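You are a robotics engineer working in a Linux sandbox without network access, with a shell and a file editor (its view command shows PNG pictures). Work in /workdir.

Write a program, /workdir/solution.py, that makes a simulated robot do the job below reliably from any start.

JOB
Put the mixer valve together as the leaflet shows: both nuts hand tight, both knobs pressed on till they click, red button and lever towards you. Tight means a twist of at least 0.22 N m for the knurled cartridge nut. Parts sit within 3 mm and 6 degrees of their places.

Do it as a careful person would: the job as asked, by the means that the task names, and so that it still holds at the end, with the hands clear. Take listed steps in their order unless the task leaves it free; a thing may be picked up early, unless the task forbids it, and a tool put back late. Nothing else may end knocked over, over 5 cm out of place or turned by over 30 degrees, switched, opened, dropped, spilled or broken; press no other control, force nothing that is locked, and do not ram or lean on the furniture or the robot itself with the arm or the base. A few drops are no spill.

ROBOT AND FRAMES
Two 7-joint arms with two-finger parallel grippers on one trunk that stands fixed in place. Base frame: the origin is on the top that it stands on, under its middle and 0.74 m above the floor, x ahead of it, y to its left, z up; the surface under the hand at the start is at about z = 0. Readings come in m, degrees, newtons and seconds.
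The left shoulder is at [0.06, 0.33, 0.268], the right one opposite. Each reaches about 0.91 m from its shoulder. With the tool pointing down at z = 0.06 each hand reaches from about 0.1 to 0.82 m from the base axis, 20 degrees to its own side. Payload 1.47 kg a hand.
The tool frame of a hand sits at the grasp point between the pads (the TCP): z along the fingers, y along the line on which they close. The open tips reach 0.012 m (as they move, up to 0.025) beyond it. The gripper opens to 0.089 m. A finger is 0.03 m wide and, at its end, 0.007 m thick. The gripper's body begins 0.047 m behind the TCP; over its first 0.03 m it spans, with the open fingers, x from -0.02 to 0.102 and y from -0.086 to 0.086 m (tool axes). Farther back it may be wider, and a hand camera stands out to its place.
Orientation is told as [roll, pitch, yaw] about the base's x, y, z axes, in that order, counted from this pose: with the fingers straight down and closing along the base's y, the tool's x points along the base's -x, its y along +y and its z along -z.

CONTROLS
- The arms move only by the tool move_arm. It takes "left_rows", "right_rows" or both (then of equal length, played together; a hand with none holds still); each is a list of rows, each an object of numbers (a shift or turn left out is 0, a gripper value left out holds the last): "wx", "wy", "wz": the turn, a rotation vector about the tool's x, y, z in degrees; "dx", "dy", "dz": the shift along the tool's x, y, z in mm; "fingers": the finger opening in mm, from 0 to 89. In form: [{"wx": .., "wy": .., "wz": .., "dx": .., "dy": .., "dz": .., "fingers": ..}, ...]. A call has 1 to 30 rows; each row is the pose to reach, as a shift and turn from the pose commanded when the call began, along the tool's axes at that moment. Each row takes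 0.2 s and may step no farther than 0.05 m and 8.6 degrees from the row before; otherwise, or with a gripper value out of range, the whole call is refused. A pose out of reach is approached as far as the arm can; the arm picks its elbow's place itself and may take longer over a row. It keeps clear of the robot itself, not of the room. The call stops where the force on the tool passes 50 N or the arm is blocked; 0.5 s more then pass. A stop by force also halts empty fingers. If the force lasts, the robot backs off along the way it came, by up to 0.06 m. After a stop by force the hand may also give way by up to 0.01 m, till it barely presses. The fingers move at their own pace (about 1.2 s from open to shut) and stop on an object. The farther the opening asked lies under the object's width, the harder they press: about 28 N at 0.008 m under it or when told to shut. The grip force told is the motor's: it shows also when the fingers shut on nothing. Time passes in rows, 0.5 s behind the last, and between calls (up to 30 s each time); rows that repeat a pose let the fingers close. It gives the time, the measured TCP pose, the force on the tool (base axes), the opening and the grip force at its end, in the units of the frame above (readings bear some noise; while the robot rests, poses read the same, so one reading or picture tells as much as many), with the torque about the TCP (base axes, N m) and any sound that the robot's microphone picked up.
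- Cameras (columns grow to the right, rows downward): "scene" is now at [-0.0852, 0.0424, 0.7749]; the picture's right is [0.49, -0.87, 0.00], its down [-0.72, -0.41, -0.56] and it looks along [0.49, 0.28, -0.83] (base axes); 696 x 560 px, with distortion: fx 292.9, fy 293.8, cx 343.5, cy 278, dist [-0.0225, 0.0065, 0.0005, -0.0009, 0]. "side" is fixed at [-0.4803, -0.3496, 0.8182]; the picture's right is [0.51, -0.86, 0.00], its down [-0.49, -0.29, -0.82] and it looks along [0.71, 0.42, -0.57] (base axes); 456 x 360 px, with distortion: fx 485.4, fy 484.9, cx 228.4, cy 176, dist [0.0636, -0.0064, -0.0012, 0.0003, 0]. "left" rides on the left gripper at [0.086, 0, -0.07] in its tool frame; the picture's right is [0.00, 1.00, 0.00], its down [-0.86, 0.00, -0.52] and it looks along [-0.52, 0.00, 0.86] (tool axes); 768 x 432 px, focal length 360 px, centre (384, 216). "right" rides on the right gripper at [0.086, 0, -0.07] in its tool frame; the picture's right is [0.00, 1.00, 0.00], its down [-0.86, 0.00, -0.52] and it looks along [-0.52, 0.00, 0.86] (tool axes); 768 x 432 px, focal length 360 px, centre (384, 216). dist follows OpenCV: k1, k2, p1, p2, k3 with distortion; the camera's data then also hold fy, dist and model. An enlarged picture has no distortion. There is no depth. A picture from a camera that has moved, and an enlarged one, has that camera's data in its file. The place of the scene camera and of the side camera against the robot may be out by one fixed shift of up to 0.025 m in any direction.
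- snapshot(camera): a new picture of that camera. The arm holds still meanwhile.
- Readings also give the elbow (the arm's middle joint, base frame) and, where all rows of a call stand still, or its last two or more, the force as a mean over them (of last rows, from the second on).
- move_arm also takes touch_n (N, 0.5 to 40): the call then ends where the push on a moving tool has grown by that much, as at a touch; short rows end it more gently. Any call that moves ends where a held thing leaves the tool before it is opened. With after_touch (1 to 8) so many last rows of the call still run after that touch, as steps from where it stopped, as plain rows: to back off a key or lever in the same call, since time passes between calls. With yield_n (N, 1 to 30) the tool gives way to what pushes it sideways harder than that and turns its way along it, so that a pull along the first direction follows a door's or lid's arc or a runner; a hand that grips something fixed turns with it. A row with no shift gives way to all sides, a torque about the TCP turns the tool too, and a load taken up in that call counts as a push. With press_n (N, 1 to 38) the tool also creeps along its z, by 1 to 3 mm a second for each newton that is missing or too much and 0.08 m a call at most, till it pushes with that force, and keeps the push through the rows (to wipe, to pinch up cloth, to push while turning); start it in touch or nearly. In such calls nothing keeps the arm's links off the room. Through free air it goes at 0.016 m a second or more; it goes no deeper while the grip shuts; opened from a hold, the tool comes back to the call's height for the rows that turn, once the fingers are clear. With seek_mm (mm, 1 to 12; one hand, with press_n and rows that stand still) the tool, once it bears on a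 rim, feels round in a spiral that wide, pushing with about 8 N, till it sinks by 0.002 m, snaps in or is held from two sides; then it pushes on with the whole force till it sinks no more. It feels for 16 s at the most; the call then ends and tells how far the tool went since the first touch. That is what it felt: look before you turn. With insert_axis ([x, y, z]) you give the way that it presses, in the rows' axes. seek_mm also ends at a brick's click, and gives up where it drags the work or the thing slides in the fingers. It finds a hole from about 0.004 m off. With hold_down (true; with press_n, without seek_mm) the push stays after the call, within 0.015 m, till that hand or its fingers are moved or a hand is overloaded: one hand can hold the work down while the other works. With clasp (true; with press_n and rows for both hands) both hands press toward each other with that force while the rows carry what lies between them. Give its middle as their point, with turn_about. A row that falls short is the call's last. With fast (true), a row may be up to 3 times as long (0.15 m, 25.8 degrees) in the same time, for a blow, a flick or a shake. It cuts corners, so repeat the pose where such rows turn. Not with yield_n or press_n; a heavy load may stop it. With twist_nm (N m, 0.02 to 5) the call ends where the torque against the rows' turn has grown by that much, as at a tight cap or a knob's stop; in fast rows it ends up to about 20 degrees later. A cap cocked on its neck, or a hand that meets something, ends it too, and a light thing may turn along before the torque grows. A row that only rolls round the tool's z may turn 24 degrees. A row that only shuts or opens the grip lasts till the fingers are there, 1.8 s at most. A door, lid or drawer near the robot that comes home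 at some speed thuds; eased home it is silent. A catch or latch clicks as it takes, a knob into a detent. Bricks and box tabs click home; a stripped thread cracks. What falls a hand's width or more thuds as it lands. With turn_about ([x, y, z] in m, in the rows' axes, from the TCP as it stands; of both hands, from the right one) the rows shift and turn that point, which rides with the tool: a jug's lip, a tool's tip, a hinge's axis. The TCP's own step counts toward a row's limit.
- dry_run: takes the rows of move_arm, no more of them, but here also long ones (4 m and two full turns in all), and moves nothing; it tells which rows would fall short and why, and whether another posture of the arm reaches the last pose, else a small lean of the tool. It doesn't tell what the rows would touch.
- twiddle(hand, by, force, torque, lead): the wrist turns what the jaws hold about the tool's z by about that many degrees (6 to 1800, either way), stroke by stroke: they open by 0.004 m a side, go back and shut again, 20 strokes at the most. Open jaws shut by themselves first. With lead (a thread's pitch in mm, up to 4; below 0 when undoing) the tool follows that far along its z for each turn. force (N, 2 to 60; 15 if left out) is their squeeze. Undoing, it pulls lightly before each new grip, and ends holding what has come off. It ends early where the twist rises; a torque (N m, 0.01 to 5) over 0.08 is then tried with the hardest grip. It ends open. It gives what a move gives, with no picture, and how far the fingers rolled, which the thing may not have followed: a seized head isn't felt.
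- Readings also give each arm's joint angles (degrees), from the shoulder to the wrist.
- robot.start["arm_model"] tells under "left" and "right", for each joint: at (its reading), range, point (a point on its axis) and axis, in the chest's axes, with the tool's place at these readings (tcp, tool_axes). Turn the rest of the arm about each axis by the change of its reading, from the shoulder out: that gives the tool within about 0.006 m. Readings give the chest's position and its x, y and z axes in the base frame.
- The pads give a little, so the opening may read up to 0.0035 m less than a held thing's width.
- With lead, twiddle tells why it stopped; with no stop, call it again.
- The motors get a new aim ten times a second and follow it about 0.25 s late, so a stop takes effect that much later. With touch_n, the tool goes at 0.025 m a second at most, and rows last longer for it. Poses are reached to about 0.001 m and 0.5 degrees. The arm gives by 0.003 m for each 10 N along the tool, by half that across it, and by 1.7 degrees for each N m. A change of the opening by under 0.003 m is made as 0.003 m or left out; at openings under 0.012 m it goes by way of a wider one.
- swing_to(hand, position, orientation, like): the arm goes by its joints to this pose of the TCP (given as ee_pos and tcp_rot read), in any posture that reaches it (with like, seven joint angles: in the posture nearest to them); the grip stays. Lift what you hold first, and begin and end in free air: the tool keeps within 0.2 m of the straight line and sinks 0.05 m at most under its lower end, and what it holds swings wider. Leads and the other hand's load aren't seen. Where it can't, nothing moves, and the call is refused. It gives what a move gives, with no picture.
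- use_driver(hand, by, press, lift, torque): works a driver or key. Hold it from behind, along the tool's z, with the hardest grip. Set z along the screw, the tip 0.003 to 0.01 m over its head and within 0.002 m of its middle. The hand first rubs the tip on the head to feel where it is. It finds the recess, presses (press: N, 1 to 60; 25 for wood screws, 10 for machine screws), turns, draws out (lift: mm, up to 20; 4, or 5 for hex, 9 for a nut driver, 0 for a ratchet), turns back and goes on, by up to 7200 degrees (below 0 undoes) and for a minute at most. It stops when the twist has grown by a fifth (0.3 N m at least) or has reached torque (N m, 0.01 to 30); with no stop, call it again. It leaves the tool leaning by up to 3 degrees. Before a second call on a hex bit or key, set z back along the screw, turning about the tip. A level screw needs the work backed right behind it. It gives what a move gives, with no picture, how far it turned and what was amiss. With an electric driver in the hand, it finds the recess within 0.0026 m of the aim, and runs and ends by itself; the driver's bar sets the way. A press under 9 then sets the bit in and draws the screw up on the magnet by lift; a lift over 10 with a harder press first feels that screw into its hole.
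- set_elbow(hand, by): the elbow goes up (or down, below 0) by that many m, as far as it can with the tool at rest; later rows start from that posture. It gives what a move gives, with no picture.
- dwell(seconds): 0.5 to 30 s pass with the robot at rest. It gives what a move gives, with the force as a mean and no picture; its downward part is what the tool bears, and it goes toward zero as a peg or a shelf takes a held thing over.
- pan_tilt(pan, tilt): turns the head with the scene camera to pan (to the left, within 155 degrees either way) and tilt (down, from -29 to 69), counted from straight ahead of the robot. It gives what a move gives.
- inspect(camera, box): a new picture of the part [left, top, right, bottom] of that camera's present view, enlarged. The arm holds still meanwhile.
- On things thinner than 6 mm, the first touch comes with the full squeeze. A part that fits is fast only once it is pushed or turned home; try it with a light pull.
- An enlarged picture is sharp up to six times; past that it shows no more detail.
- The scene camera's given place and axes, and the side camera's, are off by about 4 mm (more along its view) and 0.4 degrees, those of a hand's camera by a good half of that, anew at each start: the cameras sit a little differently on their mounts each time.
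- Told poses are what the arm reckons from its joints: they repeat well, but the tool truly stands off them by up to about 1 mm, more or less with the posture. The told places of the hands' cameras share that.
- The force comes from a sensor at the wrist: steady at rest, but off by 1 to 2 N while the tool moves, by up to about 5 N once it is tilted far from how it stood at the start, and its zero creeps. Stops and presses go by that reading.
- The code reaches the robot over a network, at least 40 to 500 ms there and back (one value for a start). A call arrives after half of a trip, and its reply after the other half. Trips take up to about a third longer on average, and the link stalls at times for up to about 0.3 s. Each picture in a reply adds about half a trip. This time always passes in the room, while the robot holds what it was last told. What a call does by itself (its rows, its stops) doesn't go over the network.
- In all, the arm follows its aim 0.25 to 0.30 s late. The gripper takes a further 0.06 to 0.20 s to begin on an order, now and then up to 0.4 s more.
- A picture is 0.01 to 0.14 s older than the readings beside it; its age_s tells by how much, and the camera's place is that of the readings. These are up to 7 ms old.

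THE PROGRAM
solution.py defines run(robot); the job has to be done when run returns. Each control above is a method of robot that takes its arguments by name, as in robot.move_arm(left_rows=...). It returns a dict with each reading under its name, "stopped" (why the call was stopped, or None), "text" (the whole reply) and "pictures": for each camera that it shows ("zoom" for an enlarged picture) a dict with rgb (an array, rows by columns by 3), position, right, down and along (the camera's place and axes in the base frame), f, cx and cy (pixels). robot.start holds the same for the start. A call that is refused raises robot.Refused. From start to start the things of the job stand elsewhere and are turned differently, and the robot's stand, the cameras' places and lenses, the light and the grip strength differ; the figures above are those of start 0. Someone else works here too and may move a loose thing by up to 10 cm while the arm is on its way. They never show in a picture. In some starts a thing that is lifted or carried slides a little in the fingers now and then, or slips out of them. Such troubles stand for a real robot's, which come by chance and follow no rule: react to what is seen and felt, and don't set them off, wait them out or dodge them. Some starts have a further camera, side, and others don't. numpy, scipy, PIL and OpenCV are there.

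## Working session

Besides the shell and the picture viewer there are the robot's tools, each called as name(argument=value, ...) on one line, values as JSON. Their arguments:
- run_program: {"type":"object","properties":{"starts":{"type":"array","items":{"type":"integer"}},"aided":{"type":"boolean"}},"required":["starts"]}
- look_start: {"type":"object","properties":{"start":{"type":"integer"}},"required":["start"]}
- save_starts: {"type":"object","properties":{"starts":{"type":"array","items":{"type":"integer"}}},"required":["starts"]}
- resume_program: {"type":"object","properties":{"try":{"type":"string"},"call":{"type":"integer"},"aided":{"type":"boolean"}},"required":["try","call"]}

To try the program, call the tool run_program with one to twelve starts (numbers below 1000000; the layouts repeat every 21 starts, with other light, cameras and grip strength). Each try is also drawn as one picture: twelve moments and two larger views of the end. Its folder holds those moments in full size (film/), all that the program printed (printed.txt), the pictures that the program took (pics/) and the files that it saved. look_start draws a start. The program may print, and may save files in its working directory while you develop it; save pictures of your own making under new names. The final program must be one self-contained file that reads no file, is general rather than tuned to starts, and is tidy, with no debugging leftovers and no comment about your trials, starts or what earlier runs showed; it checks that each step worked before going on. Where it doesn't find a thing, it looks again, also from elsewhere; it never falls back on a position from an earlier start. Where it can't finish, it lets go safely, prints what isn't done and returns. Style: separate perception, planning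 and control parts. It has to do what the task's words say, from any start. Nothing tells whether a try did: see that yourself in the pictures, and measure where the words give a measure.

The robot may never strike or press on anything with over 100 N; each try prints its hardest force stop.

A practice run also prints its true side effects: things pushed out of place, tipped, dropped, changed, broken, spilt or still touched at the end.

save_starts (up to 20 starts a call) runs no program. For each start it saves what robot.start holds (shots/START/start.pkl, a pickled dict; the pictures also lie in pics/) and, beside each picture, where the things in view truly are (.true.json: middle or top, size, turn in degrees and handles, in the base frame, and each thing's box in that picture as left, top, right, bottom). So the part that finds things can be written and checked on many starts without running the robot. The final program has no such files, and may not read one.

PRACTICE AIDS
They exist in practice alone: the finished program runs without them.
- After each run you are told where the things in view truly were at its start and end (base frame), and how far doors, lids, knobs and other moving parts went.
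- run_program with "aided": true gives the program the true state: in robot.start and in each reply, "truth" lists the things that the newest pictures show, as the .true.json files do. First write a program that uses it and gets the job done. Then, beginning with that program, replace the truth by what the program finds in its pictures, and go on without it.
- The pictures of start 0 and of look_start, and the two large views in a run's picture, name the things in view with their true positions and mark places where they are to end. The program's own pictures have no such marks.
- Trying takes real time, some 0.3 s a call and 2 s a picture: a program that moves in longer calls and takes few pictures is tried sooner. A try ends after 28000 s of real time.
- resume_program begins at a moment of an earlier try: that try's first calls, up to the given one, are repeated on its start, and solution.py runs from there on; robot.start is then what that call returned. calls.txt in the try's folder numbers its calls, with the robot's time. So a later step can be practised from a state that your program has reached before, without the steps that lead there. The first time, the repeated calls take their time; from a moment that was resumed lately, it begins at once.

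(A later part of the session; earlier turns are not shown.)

View /workdir/runs/020_start122/film.png

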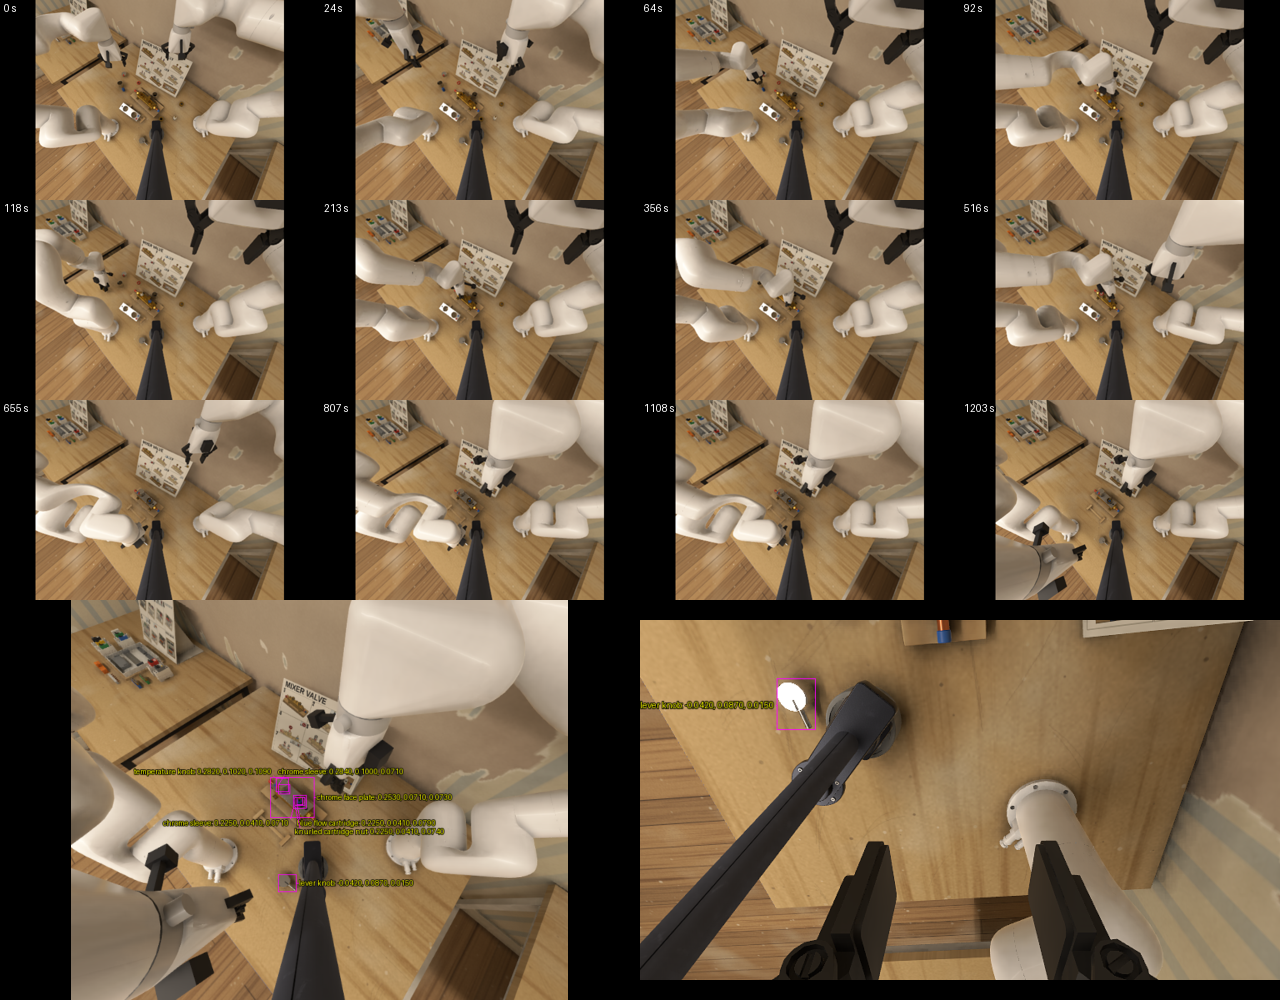

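```bash
cd /workdir; cat src/g_plan.py
```

```text
# =============================================================================
# Planning: ways to hold a part
# =============================================================================

DETOUR = 70.0  # the cost of setting a part down and taking it anew
MOST_LEAN = 53.0  # of the tool from the vertical


@dataclass
class Grips:
    """Tool poses in a part's frame that hold it across one width."""
    poses: np.ndarray
    costs: np.ndarray
    width: float

    def only(self, rows):
        return Grips(self.poses[rows], self.costs[rows], self.width)

    def spun(self, turns):
        return Grips(np.vstack([pose @ self.poses for pose in turns]), np.tile(self.costs, len(turns)), self.width)

    @property
    def openings(self):
        return self.width + SPARE, self.width

    def balls(self, pose):
        """The hand's balls, open and shut, with the part at a pose."""
        return carried(pose @ self.poses, np.vstack([hand_balls(opening) for opening in self.openings]))


def top_grip(kind, spin, along=0.0, rise=0.0, roll=0.0):
    """The tool pose that holds a part from above, in the part's frame."""
    return shift(along, 0, kind.tips + rise) @ turn(x=roll) @ shift(z=finger_reach(kind.width)) @ turn(z=spin) @ DOWN


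def top_grips(kind, leaning):
    """The grips in which a part can go onto the valve; there are more for one that leans."""
    rises, rolls = (0, 2, 4) if leaning else (0,), (0, -6, 6) if leaning and kind is PLATE else (0,)
    choices = np.array(list(itertools.product(kind.spins, kind.alongs, rises, rolls)))
    spin, along, rise, roll = choices.T
    costs = 0.3 * abs(along) + 3 * rise + 3 * abs(roll) + 0.1 * abs(wrap(2 * (spin - kind.spins[0]))) * (kind.turns > 1)
    return Grips(np.array([top_grip(kind, *choice) for choice in choices]), costs, kind.width)


def side_grips(kind, width, bottom, top):
    """Grips across a stretch of a part, from all directions. The longer the pads touch it, the better."""
    tip = finger_reach(width)
    spots = np.array([shift(x, 0, z) for x in range(-20, 21, 4) for z in np.arange(bottom - 15.5, top + 16, 2)])
    poses = np.vstack([spots @ DOWN @ turn(y=lean) @ shift(z=-tip) for lean in range(-170, 181, 10)])
    line = carried(inv(poses), np.outer(np.arange(bottom + 0.5, top), [0, 0, 1, 0]))
    aside, depth = abs(line[..., 0]), tip - line[..., 2]
    margins = np.clip(np.minimum(14.5 - aside, depth) / 5, 0, 1) * (depth < 30)
    touch = margins.sum(1)
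    sound = (touch > 3) & ~((aside < 20) & (depth > 34)).any(1)
    grips = Grips(poses, 3 * np.maximum(14 - touch, 0), width).only(sound)
    spins = kind.spins if kind is PLATE else range(0, 360, 15)
    return grips.spun([shift(along) @ turn(z=spin) for along in kind.alongs for spin in spins])


def end_grips(kind):
    """Grips between a round part's foot and its top."""
    length = kind.core.high[2]
    poses = [shift(z=length / 2) @ turn(x=side) @ shift(x, 0, depth - finger_reach(length))
             for side in (90, -90) for x in (-9, 0, 9) for depth in (5, 9)]
    return Grips(np.array(poses), np.full(len(poses), 20.0), length).spun([turn(z=s) for s in range(0, 360, 15)])


@lru_cache(maxsize=None)
def other_grips(kind):
    """The grips in which a part can only be turned over or moved."""
    return [side_grips(kind, *band) for band in kind.bands] + ([] if kind is PLATE else [end_grips(kind)])


def best_stances(kind, grips, most_lean, margin):
    """For each grip: the direction in the part that points up when it is set down as near upright as may be,
    and how often it then has to be taken again. It may be let go at half the slant at which it would tip over."""
    backs = -grips.poses[:, :3, 2]
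    balls = swollen(grips.balls(shift()), 8)
    ups, takes = np.tile(UP, (len(backs), 1)), np.full(len(backs), np.inf)
    tipping = np.degrees(np.arctan2(kind.core.high[1], kind.core.middle[2]))
    choices = [(UP, tipping, 1), (-UP, tipping if kind.reversible else 0, 1 if kind.reversible else 3),
               (unit(backs * [1, 1, 0] + [1e-6, 0, 0]), 90 - tipping, 2)]
    for rest, limit, count in choices[:1 if kind is PLATE else 3]:
        rest = np.broadcast_to(rest, backs.shape)
        toward_hand = unit(backs - (backs * rest).sum(1)[:, None] * rest)
        for slant in np.radians(np.arange(0, min(limit / 2, 25) + 0.1, 2.5)):
            up = unit(np.cos(slant) * rest + np.sin(slant) * toward_hand)
            floor, core_floor = ((up @ body.corners.T).min(1) for body in (kind.body, kind.core))
            hand_floor = ((balls[..., :3] * up[:, None]).sum(-1) - balls[..., 3]).min(1)
            fits = ((backs * up).sum(1) > np.cos(np.radians(most_lean))) & (hand_floor > floor + margin)
            fits &= (floor > core_floor - 2.5) & (count < takes)
            ups[fits], takes[fits] = up[fits], count
    return ups, takes


def squared(part):
    """The part's pose; a round one is turned about its axis so that grips line up with the level."""
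    axis, body = part.pose[:3, 2], part.kind.body
    if part.kind.turns > 1:
        return part.pose
    axis = -axis if part.kind.reversible and axis[2] < 0 else axis
    tilt = np.degrees(np.arccos(np.clip(axis[2], -1, 1)))
    stance = turn(z=heading(axis)) @ turn(y=tilt) @ turn(z=-15 * round(heading(axis) / 15))
    return shift(*part.middle) @ stance @ shift(*-body.middle)


def usable(part, grips):
    """The grips that come from above, keep off the bench and meet nothing that sticks out of the part."""
    grips = grips.only((part.pose @ grips.poses)[:, 2, 2] < -np.cos(np.radians(MOST_LEAN)))
    grips = grips.only(lowest(swollen(grips.balls(part.pose), 6)) > 1)
    corners = part.kind.body.corners
    x, y, z, _ = np.moveaxis(carried(inv(grips.poses), np.c_[corners, np.zeros(len(corners))]), -1, 0)
    in_the_way = (abs(y) > grips.width / 2 + 0.8) & (abs(x) < 17) & (z < finger_reach(grips.width) + 1.5)
    return grips.only(~in_the_way.any(1))


def shortlist(part, grips, things):
    """For each direction of the hand the best grip that keeps clear of things, and the detours that follow it."""
    grips = usable(part, grips)
    grips.costs = grips.costs + 0.4 * np.degrees(np.arccos(np.clip(-(part.pose @ grips.poses)[:, 2, 2], -1, 1)))
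    detours = best_stances(part.kind, grips, MOST_LEAN, 1)[1]
    balls = grips.balls(part.pose)
    room = room_round(balls.reshape(-1, 4), things).reshape(balls.shape[:2]).min(1, initial=AMPLE)
    order = np.argsort(grips.costs + 3 * DETOUR * detours + cramped(room))
    order = order[(room[order] > 0.5) & np.isfinite(detours[order])]
    order = order[np.unique(grips.poses[order, :3, :3].round(2) + 0.0, axis=0, return_index=True)[1]]
    return grips.only(order), detours[order]


# =============================================================================
# Planning: grasps, placings and views
# =============================================================================

TWISTS = ((0, 0), (35, 14), (-35, 14), (70, 40), (-70, 40))  # of the upper arm, with their costs
BACK_OFF = 90.0  # from a grasp up to the pose that looks at it
HOVER = 135.0  # height of a part's foot while it is carried over the valve


@dataclass
class Approach:
    """A straight way for one arm from a pose in free air down to a working pose."""
    arm: object
    high: np.ndarray
    low: np.ndarray
    angles: np.ndarray  # at the high pose
    low_angles: np.ndarray
    cost: float
    width: float = 0.0  # of the part between the pads
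    detours: int = 0  # how often the part has to be set down before it can go to its place

    @property
    def at_hand(self):
        return abs(self.angles - self.arm.angles).max() < 20


def cramped(room):
    return 40 * np.exp(-np.maximum(room, 0) / 8)


def rate(world, arm, lows, highs, costs, openings, without=(), only_best=True):
    """The approach for each pair of poses, or None where there is none (or a better one is known)."""
    kin, gaps = arm.kin, world.clearance(arm, without, column(world.other(arm)))
    tool = np.vstack([hand_balls(opening) for opening in openings])
    found = [None] * len(lows)
    best = np.full(len(lows), np.inf)
    for twist, penalty in TWISTS:
        rows = np.flatnonzero(costs + penalty < (best.min(initial=np.inf) if only_best else best))
        if not len(rows):
            break
        low = kin.solve(lows[rows], kin.seeds(lows[rows], np.add(PLAIN, [0, 0, twist, 0, 0, 0, 0])))
        rows, low = rows[kin.slack(low) > 7], low[kin.slack(low) > 7]
        high = kin.solve(highs[rows], low)
        sound = (kin.slack(high) > 7) & (abs(high - low).max(1) < 45) & (abs(low[:, 4]) < 100) & ~arm.shuns(high)
        rows, low, high = rows[sound], low[sound], high[sound]
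        if not len(rows):
            continue
        room = np.full(len(rows), AMPLE)
        for share in (0, 0.15, 0.5, 1):
            balls = swollen(kin.balls(low + share * (high - low), tool), 3)
            room = np.minimum(room, np.minimum(gaps(balls), lowest(balls[:, balls[0, :, 3] > BULKY])))
        total = (costs[rows] + penalty + cramped(room)
                 + 25 * np.exp((7 - np.minimum(kin.slack(low), kin.slack(high))) / 8)
                 + 0.06 * norm((high - arm.angles) * JOINT_COSTS, axis=1) + 15 * (abs(high - arm.angles).max(1) >= 20))
        for k in np.flatnonzero((room > 0.5) & (total < best[rows])):
            row = rows[k]
            best[row], found[row] = total[k], Approach(arm, highs[row], lows[row], high[k], low[k], total[k])
    return found


def cheapest(approaches):
    return min((a for a in approaches if a), key=lambda a: a.cost, default=None)


def rate_on_valve(world, arm, lows, foot, opening, **options):
    """Approaches from above to tool poses at a part whose foot is at a height on the valve."""
    return rate(world, arm, lows, shift(z=HOVER - foot) @ lows, np.zeros(len(lows)), [opening], **options)


def plan_placing(world, arm, kind, hold, seat):
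    """The best way to bring a held part, at `hold` in the tool frame, to its seat."""
    spins = range(0, 360, 15) if kind.turns == 1 else [0]
    lows = np.array([seat @ turn(z=spin) @ inv(hold) for spin in spins])
    return cheapest(rate_on_valve(world, arm, lows, seat[2, 3], kind.width + 6))


def plan_fastening(world, part, tool, opening):
    """The best way for either hand to a tool pose on a part, in the valve's frame, turned in any way."""
    turns = np.array([tool @ turn(z=spin) for spin in range(0, 360, 15)])
    return cheapest(approach for arm in world.arms for approach in rate_on_valve(
        world, arm, arm.valve @ turns, part.pose[2, 3], opening, without=[part]))


def placing_costs(world, arm, kind, grips, seat):
    """What it takes to seat a part in each grip; infinite where it can't be done."""
    if kind.turns == 1:
        placings = [plan_placing(world, arm, kind, inv(top_grip(kind, 0)), seat)] * len(grips.poses)
    else:
        placings = rate_on_valve(world, arm, seat @ grips.poses, seat[2, 3], kind.width + 6, only_best=False)
    return np.array([placing.cost if placing else np.inf for placing in placings])


def looking_poses(part, lows):
    """Poses behind the grasps from which the hand's camera has the whole part in view."""
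    highs = lows @ shift(z=-BACK_OFF)
    if part.kind is PLATE:
        highs[:, :3, 3] += highs[:, :3, 0] * ((inv(highs) @ np.r_[part.middle, 1])[:, :1] + 25)
    return highs


def plan_grasp(world, part, seat, without=()):
    """The best approach of either arm to a part; with a seat, one that brings it there in the fewest steps."""
    without, kind, found = (part, *without), part.kind, []
    part = Part(kind, squared(part))

    def consider(arm, grips, costs, detours):
        lows = part.pose @ grips.poses
        approaches = rate(world, arm, lows, looking_poses(part, lows), grips.costs + costs, grips.openings, without)
        for approach, count in zip(approaches, detours):
            if approach:
                approach.width, approach.detours = grips.width, int(count)
                found.append(approach)

    grips = usable(part, top_grips(kind, tilt_of(part.pose) > 2))
    for arm in world.arms if len(grips.poses) else ():
        placing = np.full(len(grips.poses), np.inf) if seat is None else placing_costs(world, arm, kind, grips, seat)
        consider(arm, grips, np.minimum(0.4 * placing, DETOUR), np.isinf(placing))
    if not found or cheapest(found).cost > DETOUR + 30:
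        for grips in other_grips(kind):
            grips, detours = shortlist(part, grips, world.things(without))
            for arm in world.arms:
                consider(arm, grips, DETOUR * (3 * detours - 2), detours)
    return cheapest(found)


def settled(part):
    """A part that was let go on the bench, once it has tipped onto its foot, its side or its top."""
    excess = tilt_of(part.pose) - 90 * round(tilt_of(part.pose) / 90)
    pose = shift(*part.middle) @ turn(*excess * unit(np.cross(part.pose[:3, 2], UP))) @ shift(*-part.middle) @ part.pose
    return Part(part.kind, shift(z=-Part(part.kind, pose).bottom) @ pose, 1.0)


def free_spots(world, part, shunned):
    """Spots on the bench with room for a part, best first and well apart, each as a pose along the valve."""
    spots = level_grid(world.valve @ shift(y=-110), 330, 210, 20).reshape(-1, 3)
    poses = np.array([shift(*spot) @ turn(z=yaw_of(world.valve)) for spot in spots])
    balls = carried(poses, part_balls(part))
    room = room_round(balls.reshape(-1, 4), world.things(), 90).reshape(balls.shape[:2]).min(1)
    reach = cdist(spots, [arm.kin.base for arm in world.arms]).min(1)
    costs = -0.6 * room + 0.03 * norm(spots - place(world.valve), axis=1) + 0.3 * np.maximum(360 - reach, 0)
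    costs += 0.4 * np.maximum(200 - spots[:, 0], 0)  # beside the trunk the arms are hemmed in
    costs[room < 12] = np.inf
    for point in shunned:
        costs[norm(spots - point * [1, 1, 0], axis=1) < 40 + part.kind.body.size] = np.inf
    while np.isfinite(costs).any():
        best = costs.argmin()
        costs[norm(spots - spots[best], axis=1) < 55] = np.inf
        yield poses[best]


def plan_set_down(world, arm, shunned):
    """A way to set the held part on a free spot, away from the shunned points, so that it can well be taken again."""
    kind, hold = arm.load.kind, arm.load.pose
    grip = Grips(inv(hold)[None], np.zeros(1), arm.span)
    (up,), (takes,) = best_stances(kind, grip, MOST_LEAN + 5, -1)
    stance = turn(y=-np.degrees(np.arccos(up[2]))) @ turn(z=-heading(up))
    stance = shift(*-apply(stance, kind.core.middle)[:2], -Part(kind, stance).bottom) @ stance
    found = []
    for spot in free_spots(world, Part(kind, stance), shunned):
        poses = np.array([spot @ turn(z=spin) @ stance for spin in range(0, 360, 180 if kind is PLATE else 30)])
        facing = 25 * poses[:, :3, 2] @ unit(place(spot) - arm.kin.base)  # the top of a lying part should face the arm
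        lows = poses @ inv(hold)
        approach = cheapest(rate(world, arm, lows, lows @ shift(z=-BACK_OFF), facing, grip.openings))
        if approach:
            again = plan_grasp(world, settled(Part(kind, approach.low @ hold)), None)
            approach.cost = 0.5 * approach.cost + 6 * len(found) + (again.cost if again else 1000)
            found.append(approach)
            if len(found) > 11 or len(found) > 2 and again and again.detours <= max(takes - 1, 1):
                break
    return cheapest(found)


def plan_valve_view(world, arm, wrist):
    """A pose that looks down on the valve, with the wrist near an angle."""
    point = apply(world.valve, [0, 0, 155])
    turns = np.arange(-45, 46, 15)
    facing = heading(point - arm.kin.base) - 180 - arm.kin.side * wrist
    poses = np.array([upright_tool(point, facing + angle) @ shift(15) for angle in turns])
    return cheapest(rate(world, arm, poses, poses, 0.5 * abs(turns), [arm.opening]))


def plan_part_view(world, part, earlier=()):
    """A pose of either hand that looks down on a part, from another side than the earlier eyes."""
    height, aside, yaw = np.array(list(itertools.product((125, 180), (20, 75, 130), range(0, 360, 30)))).T
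    poses = np.array([upright_tool(part.middle + h * UP, y) @ shift(x) for h, x, y in zip(height, aside, yaw)])
    points = apply(part.pose, part.kind.body.corners[::8])
    found = []
    for arm in world.arms:
        eyes, fixed = (poses @ arm.mount)[:, :3, 3], column(world.other(arm))
        hidden = np.array([1 - world.visible(eye, points, fixed).mean() for eye in eyes])
        costs = 0.2 * (height - 125) + 0.2 * aside + 120 * hidden
        for eye in earlier:
            costs += 0.6 * np.maximum(120 - norm(eyes - eye, axis=1), 0)
        found += rate(world, arm, poses, poses, costs, [arm.opening])
    return cheapest(found)


def plan_search_view(world, spots, chances):
    """The pose of either hand from which its camera sees the likeliest spots."""
    likeliest = np.argsort(-chances)[:400]
    spots, chances = spots[likeliest], chances[likeliest] / chances[likeliest].sum()
    best = None
    for arm in world.arms:
        angles = stations(arm.kin, ((230, 300), (420, 260), (600, 240)), (-135, -45, 45, 135))
        balls, fixed = arm.kin.balls(angles, arm.tool_balls()), column(world.other(arm))
        clear = (world.clearance(arm, other_balls=fixed)(balls) > 30) & ~arm.shuns(angles)
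        for posture, pose, own in zip(angles[clear], arm.kin.poses(angles[clear]), balls[clear]):
            camera = pose @ arm.mount
            seen = arm.frames(camera, spots) & (norm(spots - place(camera), axis=1) < 500)
            way = 0.0004 * norm((posture - arm.angles) * JOINT_COSTS)
            if best is None or way - chances[seen].sum() < best.cost:
                seen[seen] = world.visible(place(camera), spots[seen], np.vstack([own, fixed]))
                best = cheapest([best, Approach(arm, pose, pose, posture, posture, way - chances[seen].sum())])
    return best
```

```bash
cd /workdir; cat src/e_kin.py src/f_world.py
```

```text
# =============================================================================
# Planning: the arms' kinematics and the room they take up
# =============================================================================

# Balls that fill the right arm with all joints at zero: link, centre from the base, radius.
LINK_BALLS = np.array([
    (1, 0, 0, 200, 50), (1, 0, 0, 265, 56), (1, 0, 45, 268, 54),
    (2, 0, 88, 268, 55), (2, 0, 85, 330, 52), (2, 0, 60, 385, 55), (2, 0, 15, 430, 54),
    (3, 0, 0, 490, 48), (3, 25, 0, 530, 50), (3, 52, 0, 561, 52),
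    (4, 52, -40, 561, 48), (4, 52, -75, 561, 50), (4, 25, -78, 625, 50), (4, 0, -70, 680, 50),
    (4, -20, -30, 700, 50), (4, -25, 0, 725, 48),
    (5, -25, 0, 775, 44), (5, -25, -35, 820, 48), (5, -25, -65, 860, 44), (5, -25, -65, 903, 44),
    (6, -25, -10, 903, 44), (6, -65, 0, 900, 44), (6, -101, 0, 890, 46), (6, -101, 0, 930, 46),
    (6, -101, 0, 975, 44)], float)
SHOULDER_BALLS = slice(0, 6)
WRIST_BALLS = slice(19, None)  # with those of the hand, which follow
JOINT_COSTS = np.array([1.0, 1.0, 0.8, 0.8, 0.5, 0.5, 0.3])


def hand_balls(opening):
    """Balls that fill the gripper, in the tool frame: centre and radius."""
    tip, pad = finger_reach(opening), opening / 2
    balls = [(0, 0, -132, 45), (0, 18, -98, 40), (0, -18, -98, 40), (0, 25, -70, 24), (0, -25, -70, 24),
             (0, 0, -70, 24), (-50, 0, -100, 32), (86, 0, -72, 26), (55, 0, -92, 16)]
    for side in (-1, 1):
        balls += [(x, side * (pad + 3.5), tip - back, 3.5) for x in (-11.5, 0, 11.5) for back in (3.5, 11)]
        balls += [(x, side * (pad + 6), tip - back, 6.5) for x in (-9, 9) for back in (21, 32)]
        balls += [(x, side * (pad + 12), tip - 46, 12) for x in (-5, 5)]
        balls += [(0, side * (pad + 22), tip - 64, 19), (0, side * (pad + 22), tip - 88, 20)]
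    return np.array(balls, float)


def part_balls(part):
    """A row of balls round a part."""
    body = part.kind.body
    half = (body.high - body.low) / 2
    count = int(np.ceil(half.max() / np.median(half)))
    way = np.eye(3)[half.argmax()] * half.max()
    centres = apply(part.pose, np.linspace(body.middle - way, body.middle + way, 2 * count + 1)[1::2])
    return np.c_[centres, np.full(count, 1.2 * np.median(half))]


def carried(poses, balls):
    """Balls at each of several poses."""
    centres = balls[:, :3] @ np.swapaxes(poses[..., :3, :3], -1, -2) + poses[..., None, :3, 3]
    return np.concatenate([centres, np.broadcast_to(balls[:, 3:], centres.shape[:-1] + (1,))], axis=-1)


class Kinematics:
    """One arm's joints. All methods work on stacks of joint angles or poses."""

    def __init__(self, start, hand):
        model = start["arm_model"][hand]
        chest = frame(*start["chest axes"], 1000 * np.array(start["chest position"]))
        self.side = 1 if hand == "right" else -1
        self.limits = np.array(model["range"], float)
        self.limits[3, 0] = 25  # a straighter elbow or wrist can't guide the tool
        self.limits[5] = 5, 150
        self.points, self.axes = np.zeros((2, 7, 3))
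        unwound = chest
        for k, (point, axis, angle) in enumerate(zip(1000 * np.array(model["point"]), model["axis"], model["at"])):
            axis = np.array(axis) / norm(axis)
            self.points[k], self.axes[k] = apply(unwound, point), unwound[:3, :3] @ axis
            unwound = unwound @ shift(*point) @ turn(*(-angle * axis)) @ shift(*-point)
        self.tool = unwound @ frame(*model["tool_axes"], 1000 * np.array(model["tcp"]))
        self.base = self.points[0] * [1, 1, 0]

    def links(self, angles):
        """How each link is moved from where it is with all joints at zero."""
        joints = np.zeros((len(angles), 7, 4, 4))
        turns = Rotation.from_rotvec((np.radians(angles)[..., None] * self.axes).reshape(-1, 3))
        joints[..., :3, :3] = turns.as_matrix().reshape(-1, 7, 3, 3)
        joints[..., :3, 3] = self.points - (joints[..., :3, :3] @ self.points[..., None])[..., 0]
        joints[..., 3, 3] = 1
        for k in range(1, 7):
            joints[:, k] = joints[:, k - 1] @ joints[:, k]
        return joints

    def poses(self, angles):
        return self.links(np.atleast_2d(angles))[:, 6] @ self.tool

    def balls(self, angles, tool):
        """The balls of the links, followed by those that ride with the tool."""
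        links = self.links(np.atleast_2d(angles))
        centres = np.c_[LINK_BALLS[:, 1:4] * [1, self.side, 1] + self.base, np.ones(len(LINK_BALLS))]
        balls = (links[:, LINK_BALLS[:, 0].astype(int) - 1] @ centres[..., None])[..., 0]
        balls[..., 3] = LINK_BALLS[:, 4]
        return np.concatenate([balls, carried(links[:, 6] @ self.tool, tool)], axis=1)

    def slack(self, angles):
        """How far the joints keep from their limits."""
        return np.minimum(angles - self.limits[:, 0], self.limits[:, 1] - angles).min(-1)

    def seeds(self, poses, posture):
        """A posture, turned toward each pose at the shoulder and at the wrist."""
        way = poses[:, :3, 3] - self.base
        own = place(self.poses(posture)[0]) - self.base
        angles = np.tile(np.array(posture, float), (len(poses), 1))
        angles[:, 0] = wrap(angles[:, 0] + self.side * (np.degrees(np.arctan2(way[:, 1], way[:, 0])) - heading(own)))
        tools = self.poses(angles)
        left = np.swapaxes(tools[:, :3, :3], 1, 2) @ poses[:, :3, :3]
        roll = np.degrees(np.arctan2(left[:, 1, 0] - left[:, 0, 1], left[:, 0, 0] + left[:, 1, 1]))
        angles[:, 6] = wrap(angles[:, 6] + roll * np.sign(self.axes[6] @ self.tool[:3, 2]))
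        return angles

    def solve(self, poses, seeds):
        """Joint angles near the seeds for the poses, with the upper arm's twist kept; NaN where there are none."""
        angles = np.array(seeds, float)
        busy = np.arange(len(angles))
        for _ in range(20):
            if not len(busy):
                break
            links = self.links(angles[busy])
            tools = links[:, 6] @ self.tool
            twist = Rotation.from_matrix(poses[busy, :3, :3] @ np.swapaxes(tools[:, :3, :3], 1, 2)).as_rotvec()
            miss = np.c_[poses[busy, :3, 3] - tools[:, :3, 3], 300 * twist]
            axes = (links[..., :3, :3] @ self.axes[..., None])[..., 0]
            points = (links[..., :3, :3] @ self.points[..., None])[..., 0] + links[..., :3, 3]
            rates = np.concatenate([np.cross(axes, tools[:, None, :3, 3] - points), 300 * axes], axis=2)
            rates[:, 2] = 0
            damped = np.swapaxes(rates, 1, 2) @ rates + 20 * np.eye(6)
            step = np.degrees(rates @ np.linalg.solve(damped, miss[..., None]))
            angles[busy] += step[..., 0] / np.maximum(1, abs(step).max(1) / 25)
            busy = busy[abs(miss).max(1) > 0.3]
        angles[busy] = np.nan
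        return angles
# =============================================================================
# Planning: what stands in the way
# =============================================================================

AMPLE = 50.0  # wider gaps count as this wide
BULKY = 20.0  # balls wider than this fill the arm and the gripper's body, and only roughly


class World:
    """What is known of the bench, and the arms that work on it."""

    def __init__(self, arms, valve, leaflet, wall):
        self.arms, self.valve, self.leaflet, self.wall = arms, valve, leaflet, wall
        self.loose, self.mounted = [], []

    def other(self, arm):
        return next(a for a in self.arms if a is not arm)

    def fixtures(self):
        return [(VALVE, self.valve), (EASEL, self.leaflet), (WALL, self.wall), (STAND, shift()), (POLE, POLE_POSE),
                *[(ARM_FOOT, shift(*arm.kin.base)) for arm in self.arms]]

    def fingers(self):
        return [(fingers_body(round(arm.opening)), arm.pose) for arm in self.arms]

    def screens(self, valve=None):
        """The fingers, the valve and what is mounted on it, perhaps at another reckoning of its pose."""
        valve = self.valve if valve is None else valve
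        mounted = [(part.kind.body, valve @ inv(self.valve) @ part.pose) for part in self.mounted]
        return self.fingers() + [(VALVE, valve)] + mounted

    def things(self, without=()):
        parts = [part.shape for part in self.loose + self.mounted if part not in without]
        return self.fixtures() + [(PLATE_REST, self.valve)] + parts

    def clearance(self, arm, without=(), other_balls=None):
        """A function that tells how far each stack of the arm's balls keeps from everything else."""
        things = self.things(without)
        others = self.other(arm).balls() if other_balls is None else other_balls

        def gaps(balls):
            own = ball_gaps(balls[:, WRIST_BALLS], balls[:, SHOULDER_BALLS]) + 12
            moving = balls[:, 2:]
            flat = moving.reshape(-1, 4)
            to_other = (cdist(flat[:, :3], others[:, :3]) - others[:, 3]).min(1) - flat[:, 3]
            return np.minimum(np.minimum(room_round(flat, things), to_other).reshape(moving.shape[:2]).min(1), own)

        return gaps

    def visible(self, eye, points, balls=None):
        """Which points neither the valve, its surroundings nor an arm (given as balls) hides from the eye."""
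        things = self.fixtures() + [part.shape for part in self.mounted]
        if balls is None:
            return unhidden(eye, points, things + self.fingers(), np.vstack([arm.balls() for arm in self.arms]))
        return unhidden(eye, points, things, balls)

    def bare(self, eye, points, parts):
        """Which points have no grey thing behind them: leaflet, robot, wall or one of some parts."""
        ground = eye + (points - eye) * (eye[2] - 1) / np.maximum(eye[2] - points[..., 2:], 1)
        things = self.fixtures()[1:] + self.fingers() + [part.shape for part in parts]
        return unhidden(eye, ground, things, np.vstack([arm.balls() for arm in self.arms]))


def unhidden(eye, points, things, balls):
    flat = points.reshape(-1, 3)
    seen = ~behind_balls(eye, flat, balls)
    for body, pose in things:
        back = inv(pose)
        seen[seen] = ~body.blocks(apply(back, flat[seen]), apply(back, eye))
    return seen.reshape(points.shape[:-1])


def room_round(balls, things, most=AMPLE):
    """The gap between each ball and the nearest thing."""
    gap = np.full(len(balls), float(most))
    for body, pose in things:
        near = np.flatnonzero(norm(balls[:, :3] - apply(pose, body.middle), axis=1) - body.size - balls[:, 3] < gap)
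        local = apply(inv(pose), balls[near, :3])
        close = box_distance(local, body.low, body.high) - balls[near, 3] < gap[near]
        if close.any():
            near = near[close]
            gap[near] = np.minimum(gap[near], body.distance(local[close]) - balls[near, 3])
    return gap


def ball_gaps(ones, others):
    """The least gap between two sets of balls, stack by stack."""
    distance = norm(ones[..., :, None, :3] - others[..., None, :, :3], axis=-1)
    return (distance - ones[..., :, None, 3] - others[..., None, :, 3]).min((-1, -2))


def swollen(balls, margin):
    return balls + [0, 0, 0, margin] * (balls[..., 3:] > BULKY)


def lowest(balls):
    return (balls[..., 2] - balls[..., 3]).min(-1)


def behind_balls(eye, points, balls):
    ways = (points - eye) / norm(points - eye, axis=1)[:, None]
    centres = balls[:, :3] - eye
    tangent = (centres ** 2).sum(1) - balls[:, 3] ** 2
    return (ways @ centres[tangent > 0].T > np.sqrt(tangent[tangent > 0])).any(1)


# =============================================================================
# Planning: routes through free air
# =============================================================================

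PLAIN = (0, 0, 0, 130, 0, 45, 0)
DRAWN_IN = ((170, 420), (260, 400), (200, 630))  # radius and height of the tool
STRETCHED = ((300, 220), (420, 220), (430, 420), (600, 280))
CARRY_FLOOR = 60.0  # routes stay above parts that may not have been seen


def stations(kin, rings, wrists):
    """Postures with the tool upright, all round the base, at the given (radius, height) and wrist angles."""
    poses = np.array([upright_tool(kin.base + [radius, 0, height], 180) for radius, height in rings])
    ahead = kin.solve(poses, kin.seeds(poses, PLAIN))
    return np.array([[shoulder, *angles[1:6], wrist] for angles in ahead[kin.slack(ahead) > 3]
                     for shoulder in range(-165, 166, 15) for wrist in wrists])


def raised(kin, angles):
    """Postures with the tool straight above where it is."""
    poses = np.array([shift(z=rise) for rise in (70, 150, 250)]) @ kin.poses(angles)
    found = kin.solve(poses, [angles] * 3)
    return found[kin.slack(found) > 3]


def between(one, other):
    return np.linspace(one, other, 3 + int(norm((other - one) * JOINT_COSTS) / 2.2))


def plan_route(world, arm, goal, margin, other_balls=None):
    """Postures from the arm's present one to the goal, or None. The margin may shrink toward both ends."""
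    kin, tool, gaps = arm.kin, arm.tool_balls(), world.clearance(arm, other_balls=other_balls)

    def room(angles):
        balls = kin.balls(angles, tool)
        return np.minimum(gaps(balls), lowest(balls) - CARRY_FLOOR)

    ends = np.array([arm.angles, goal])
    end_room = room(ends) - 2

    def free(angles):
        away = cdist(angles * JOINT_COSTS, ends * JOINT_COSTS)
        needed = np.minimum((end_room + 0.5 * np.maximum(away - 4, 0)).min(1), margin)
        return (room(angles) >= needed) & ~(arm.shuns(angles) & (away[:, 0] > 24))

    if free(between(*ends)).all():
        return ends
    nodes = np.vstack([raised(kin, ends[0]), raised(kin, ends[1]), stations(kin, DRAWN_IN + STRETCHED, ends[:, 6])])
    nodes = np.vstack([ends, nodes[free(nodes)]])
    lengths = cdist(nodes * JOINT_COSTS, nodes * JOINT_COSTS)
    lengths = lengths + 25 + lengths ** 2 / 600
    checked = set()
    for _ in range(200):
        total, before = dijkstra(lengths, indices=1, return_predecessors=True)
        if np.isinf(total[0]):
            break
        path = [0]
        while path[-1] != 1:
            path.append(before[path[-1]])
        for edge in set(zip(path, path[1:])) - checked:
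            if free(between(*nodes[list(edge)])).all():
                checked.add(edge)
            else:
                lengths[edge] = lengths[edge[::-1]] = np.inf
        if checked.issuperset(zip(path, path[1:])):
            return nodes[path]
    return None


def swings(kin, one, other):
    """The stops on a way between two postures, so that the tool never strays far from a straight line."""
    tools = kin.poses(np.linspace(one, other, 9))[:, :3, 3]
    astray = norm(tools - np.linspace(tools[0], tools[-1], 9), axis=1).max()
    if astray < 120 and tools[:, 2].min() > tools[[0, -1], 2].min() - 25:
        return [other]
    return swings(kin, one, (one + other) / 2) + swings(kin, (one + other) / 2, other)


def rests(world, arm, merit):
    """The arm's present posture and its drawn-in ones, best first; `merit` judges stacks of its balls."""
    angles = stations(arm.kin, DRAWN_IN, [arm.angles[6]])
    clear = world.clearance(arm)(arm.kin.balls(angles, arm.tool_balls())) > 25
    angles = np.vstack([arm.angles, angles[clear]])
    ways = norm((angles - arm.angles) * JOINT_COSTS, axis=1)
    return angles[np.argsort(0.1 * ways + 10 * (ways > 0) - merit(arm.kin.balls(angles, arm.tool_balls())))]


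def plan_travel(world, approach):
    """A route for the other arm to step aside, and one for this arm to the top of an approach; or None."""
    arm, other = approach.arm, world.other(approach.arm)
    work, way = (arm.kin.balls(angles, arm.tool_balls()).reshape(-1, 4) for angles in (
        [approach.angles, approach.low_angles], np.linspace(arm.angles, approach.angles, 8)))

    def merit(balls):
        room = ball_gaps(balls, work)
        return 2 * np.minimum(room, 45) + 0.5 * np.clip(room, 0, 100) + 0.4 * np.clip(ball_gaps(balls, way), -40, 60)

    choices = []
    for rest in rests(world, other, merit):
        if len(choices) < 5 and all(abs(rest - chosen).max() > 35 for chosen in choices):
            choices.append(rest)
    for margin, rest in itertools.product((25, 10), choices):
        balls = other.kin.balls(rest, other.tool_balls())[0]
        route = plan_route(world, arm, approach.angles, margin, balls) if ball_gaps(balls, work) > 6 else None
        aside = plan_route(world, other, rest, margin) if route is not None else None
        if aside is not None:
            return aside, route
    return None


def column(arm):
    """The balls of an arm that can't be moved out of the way."""
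    return np.array([[*arm.kin.base[:2], height, 58] for height in range(200, 560, 60)])
```

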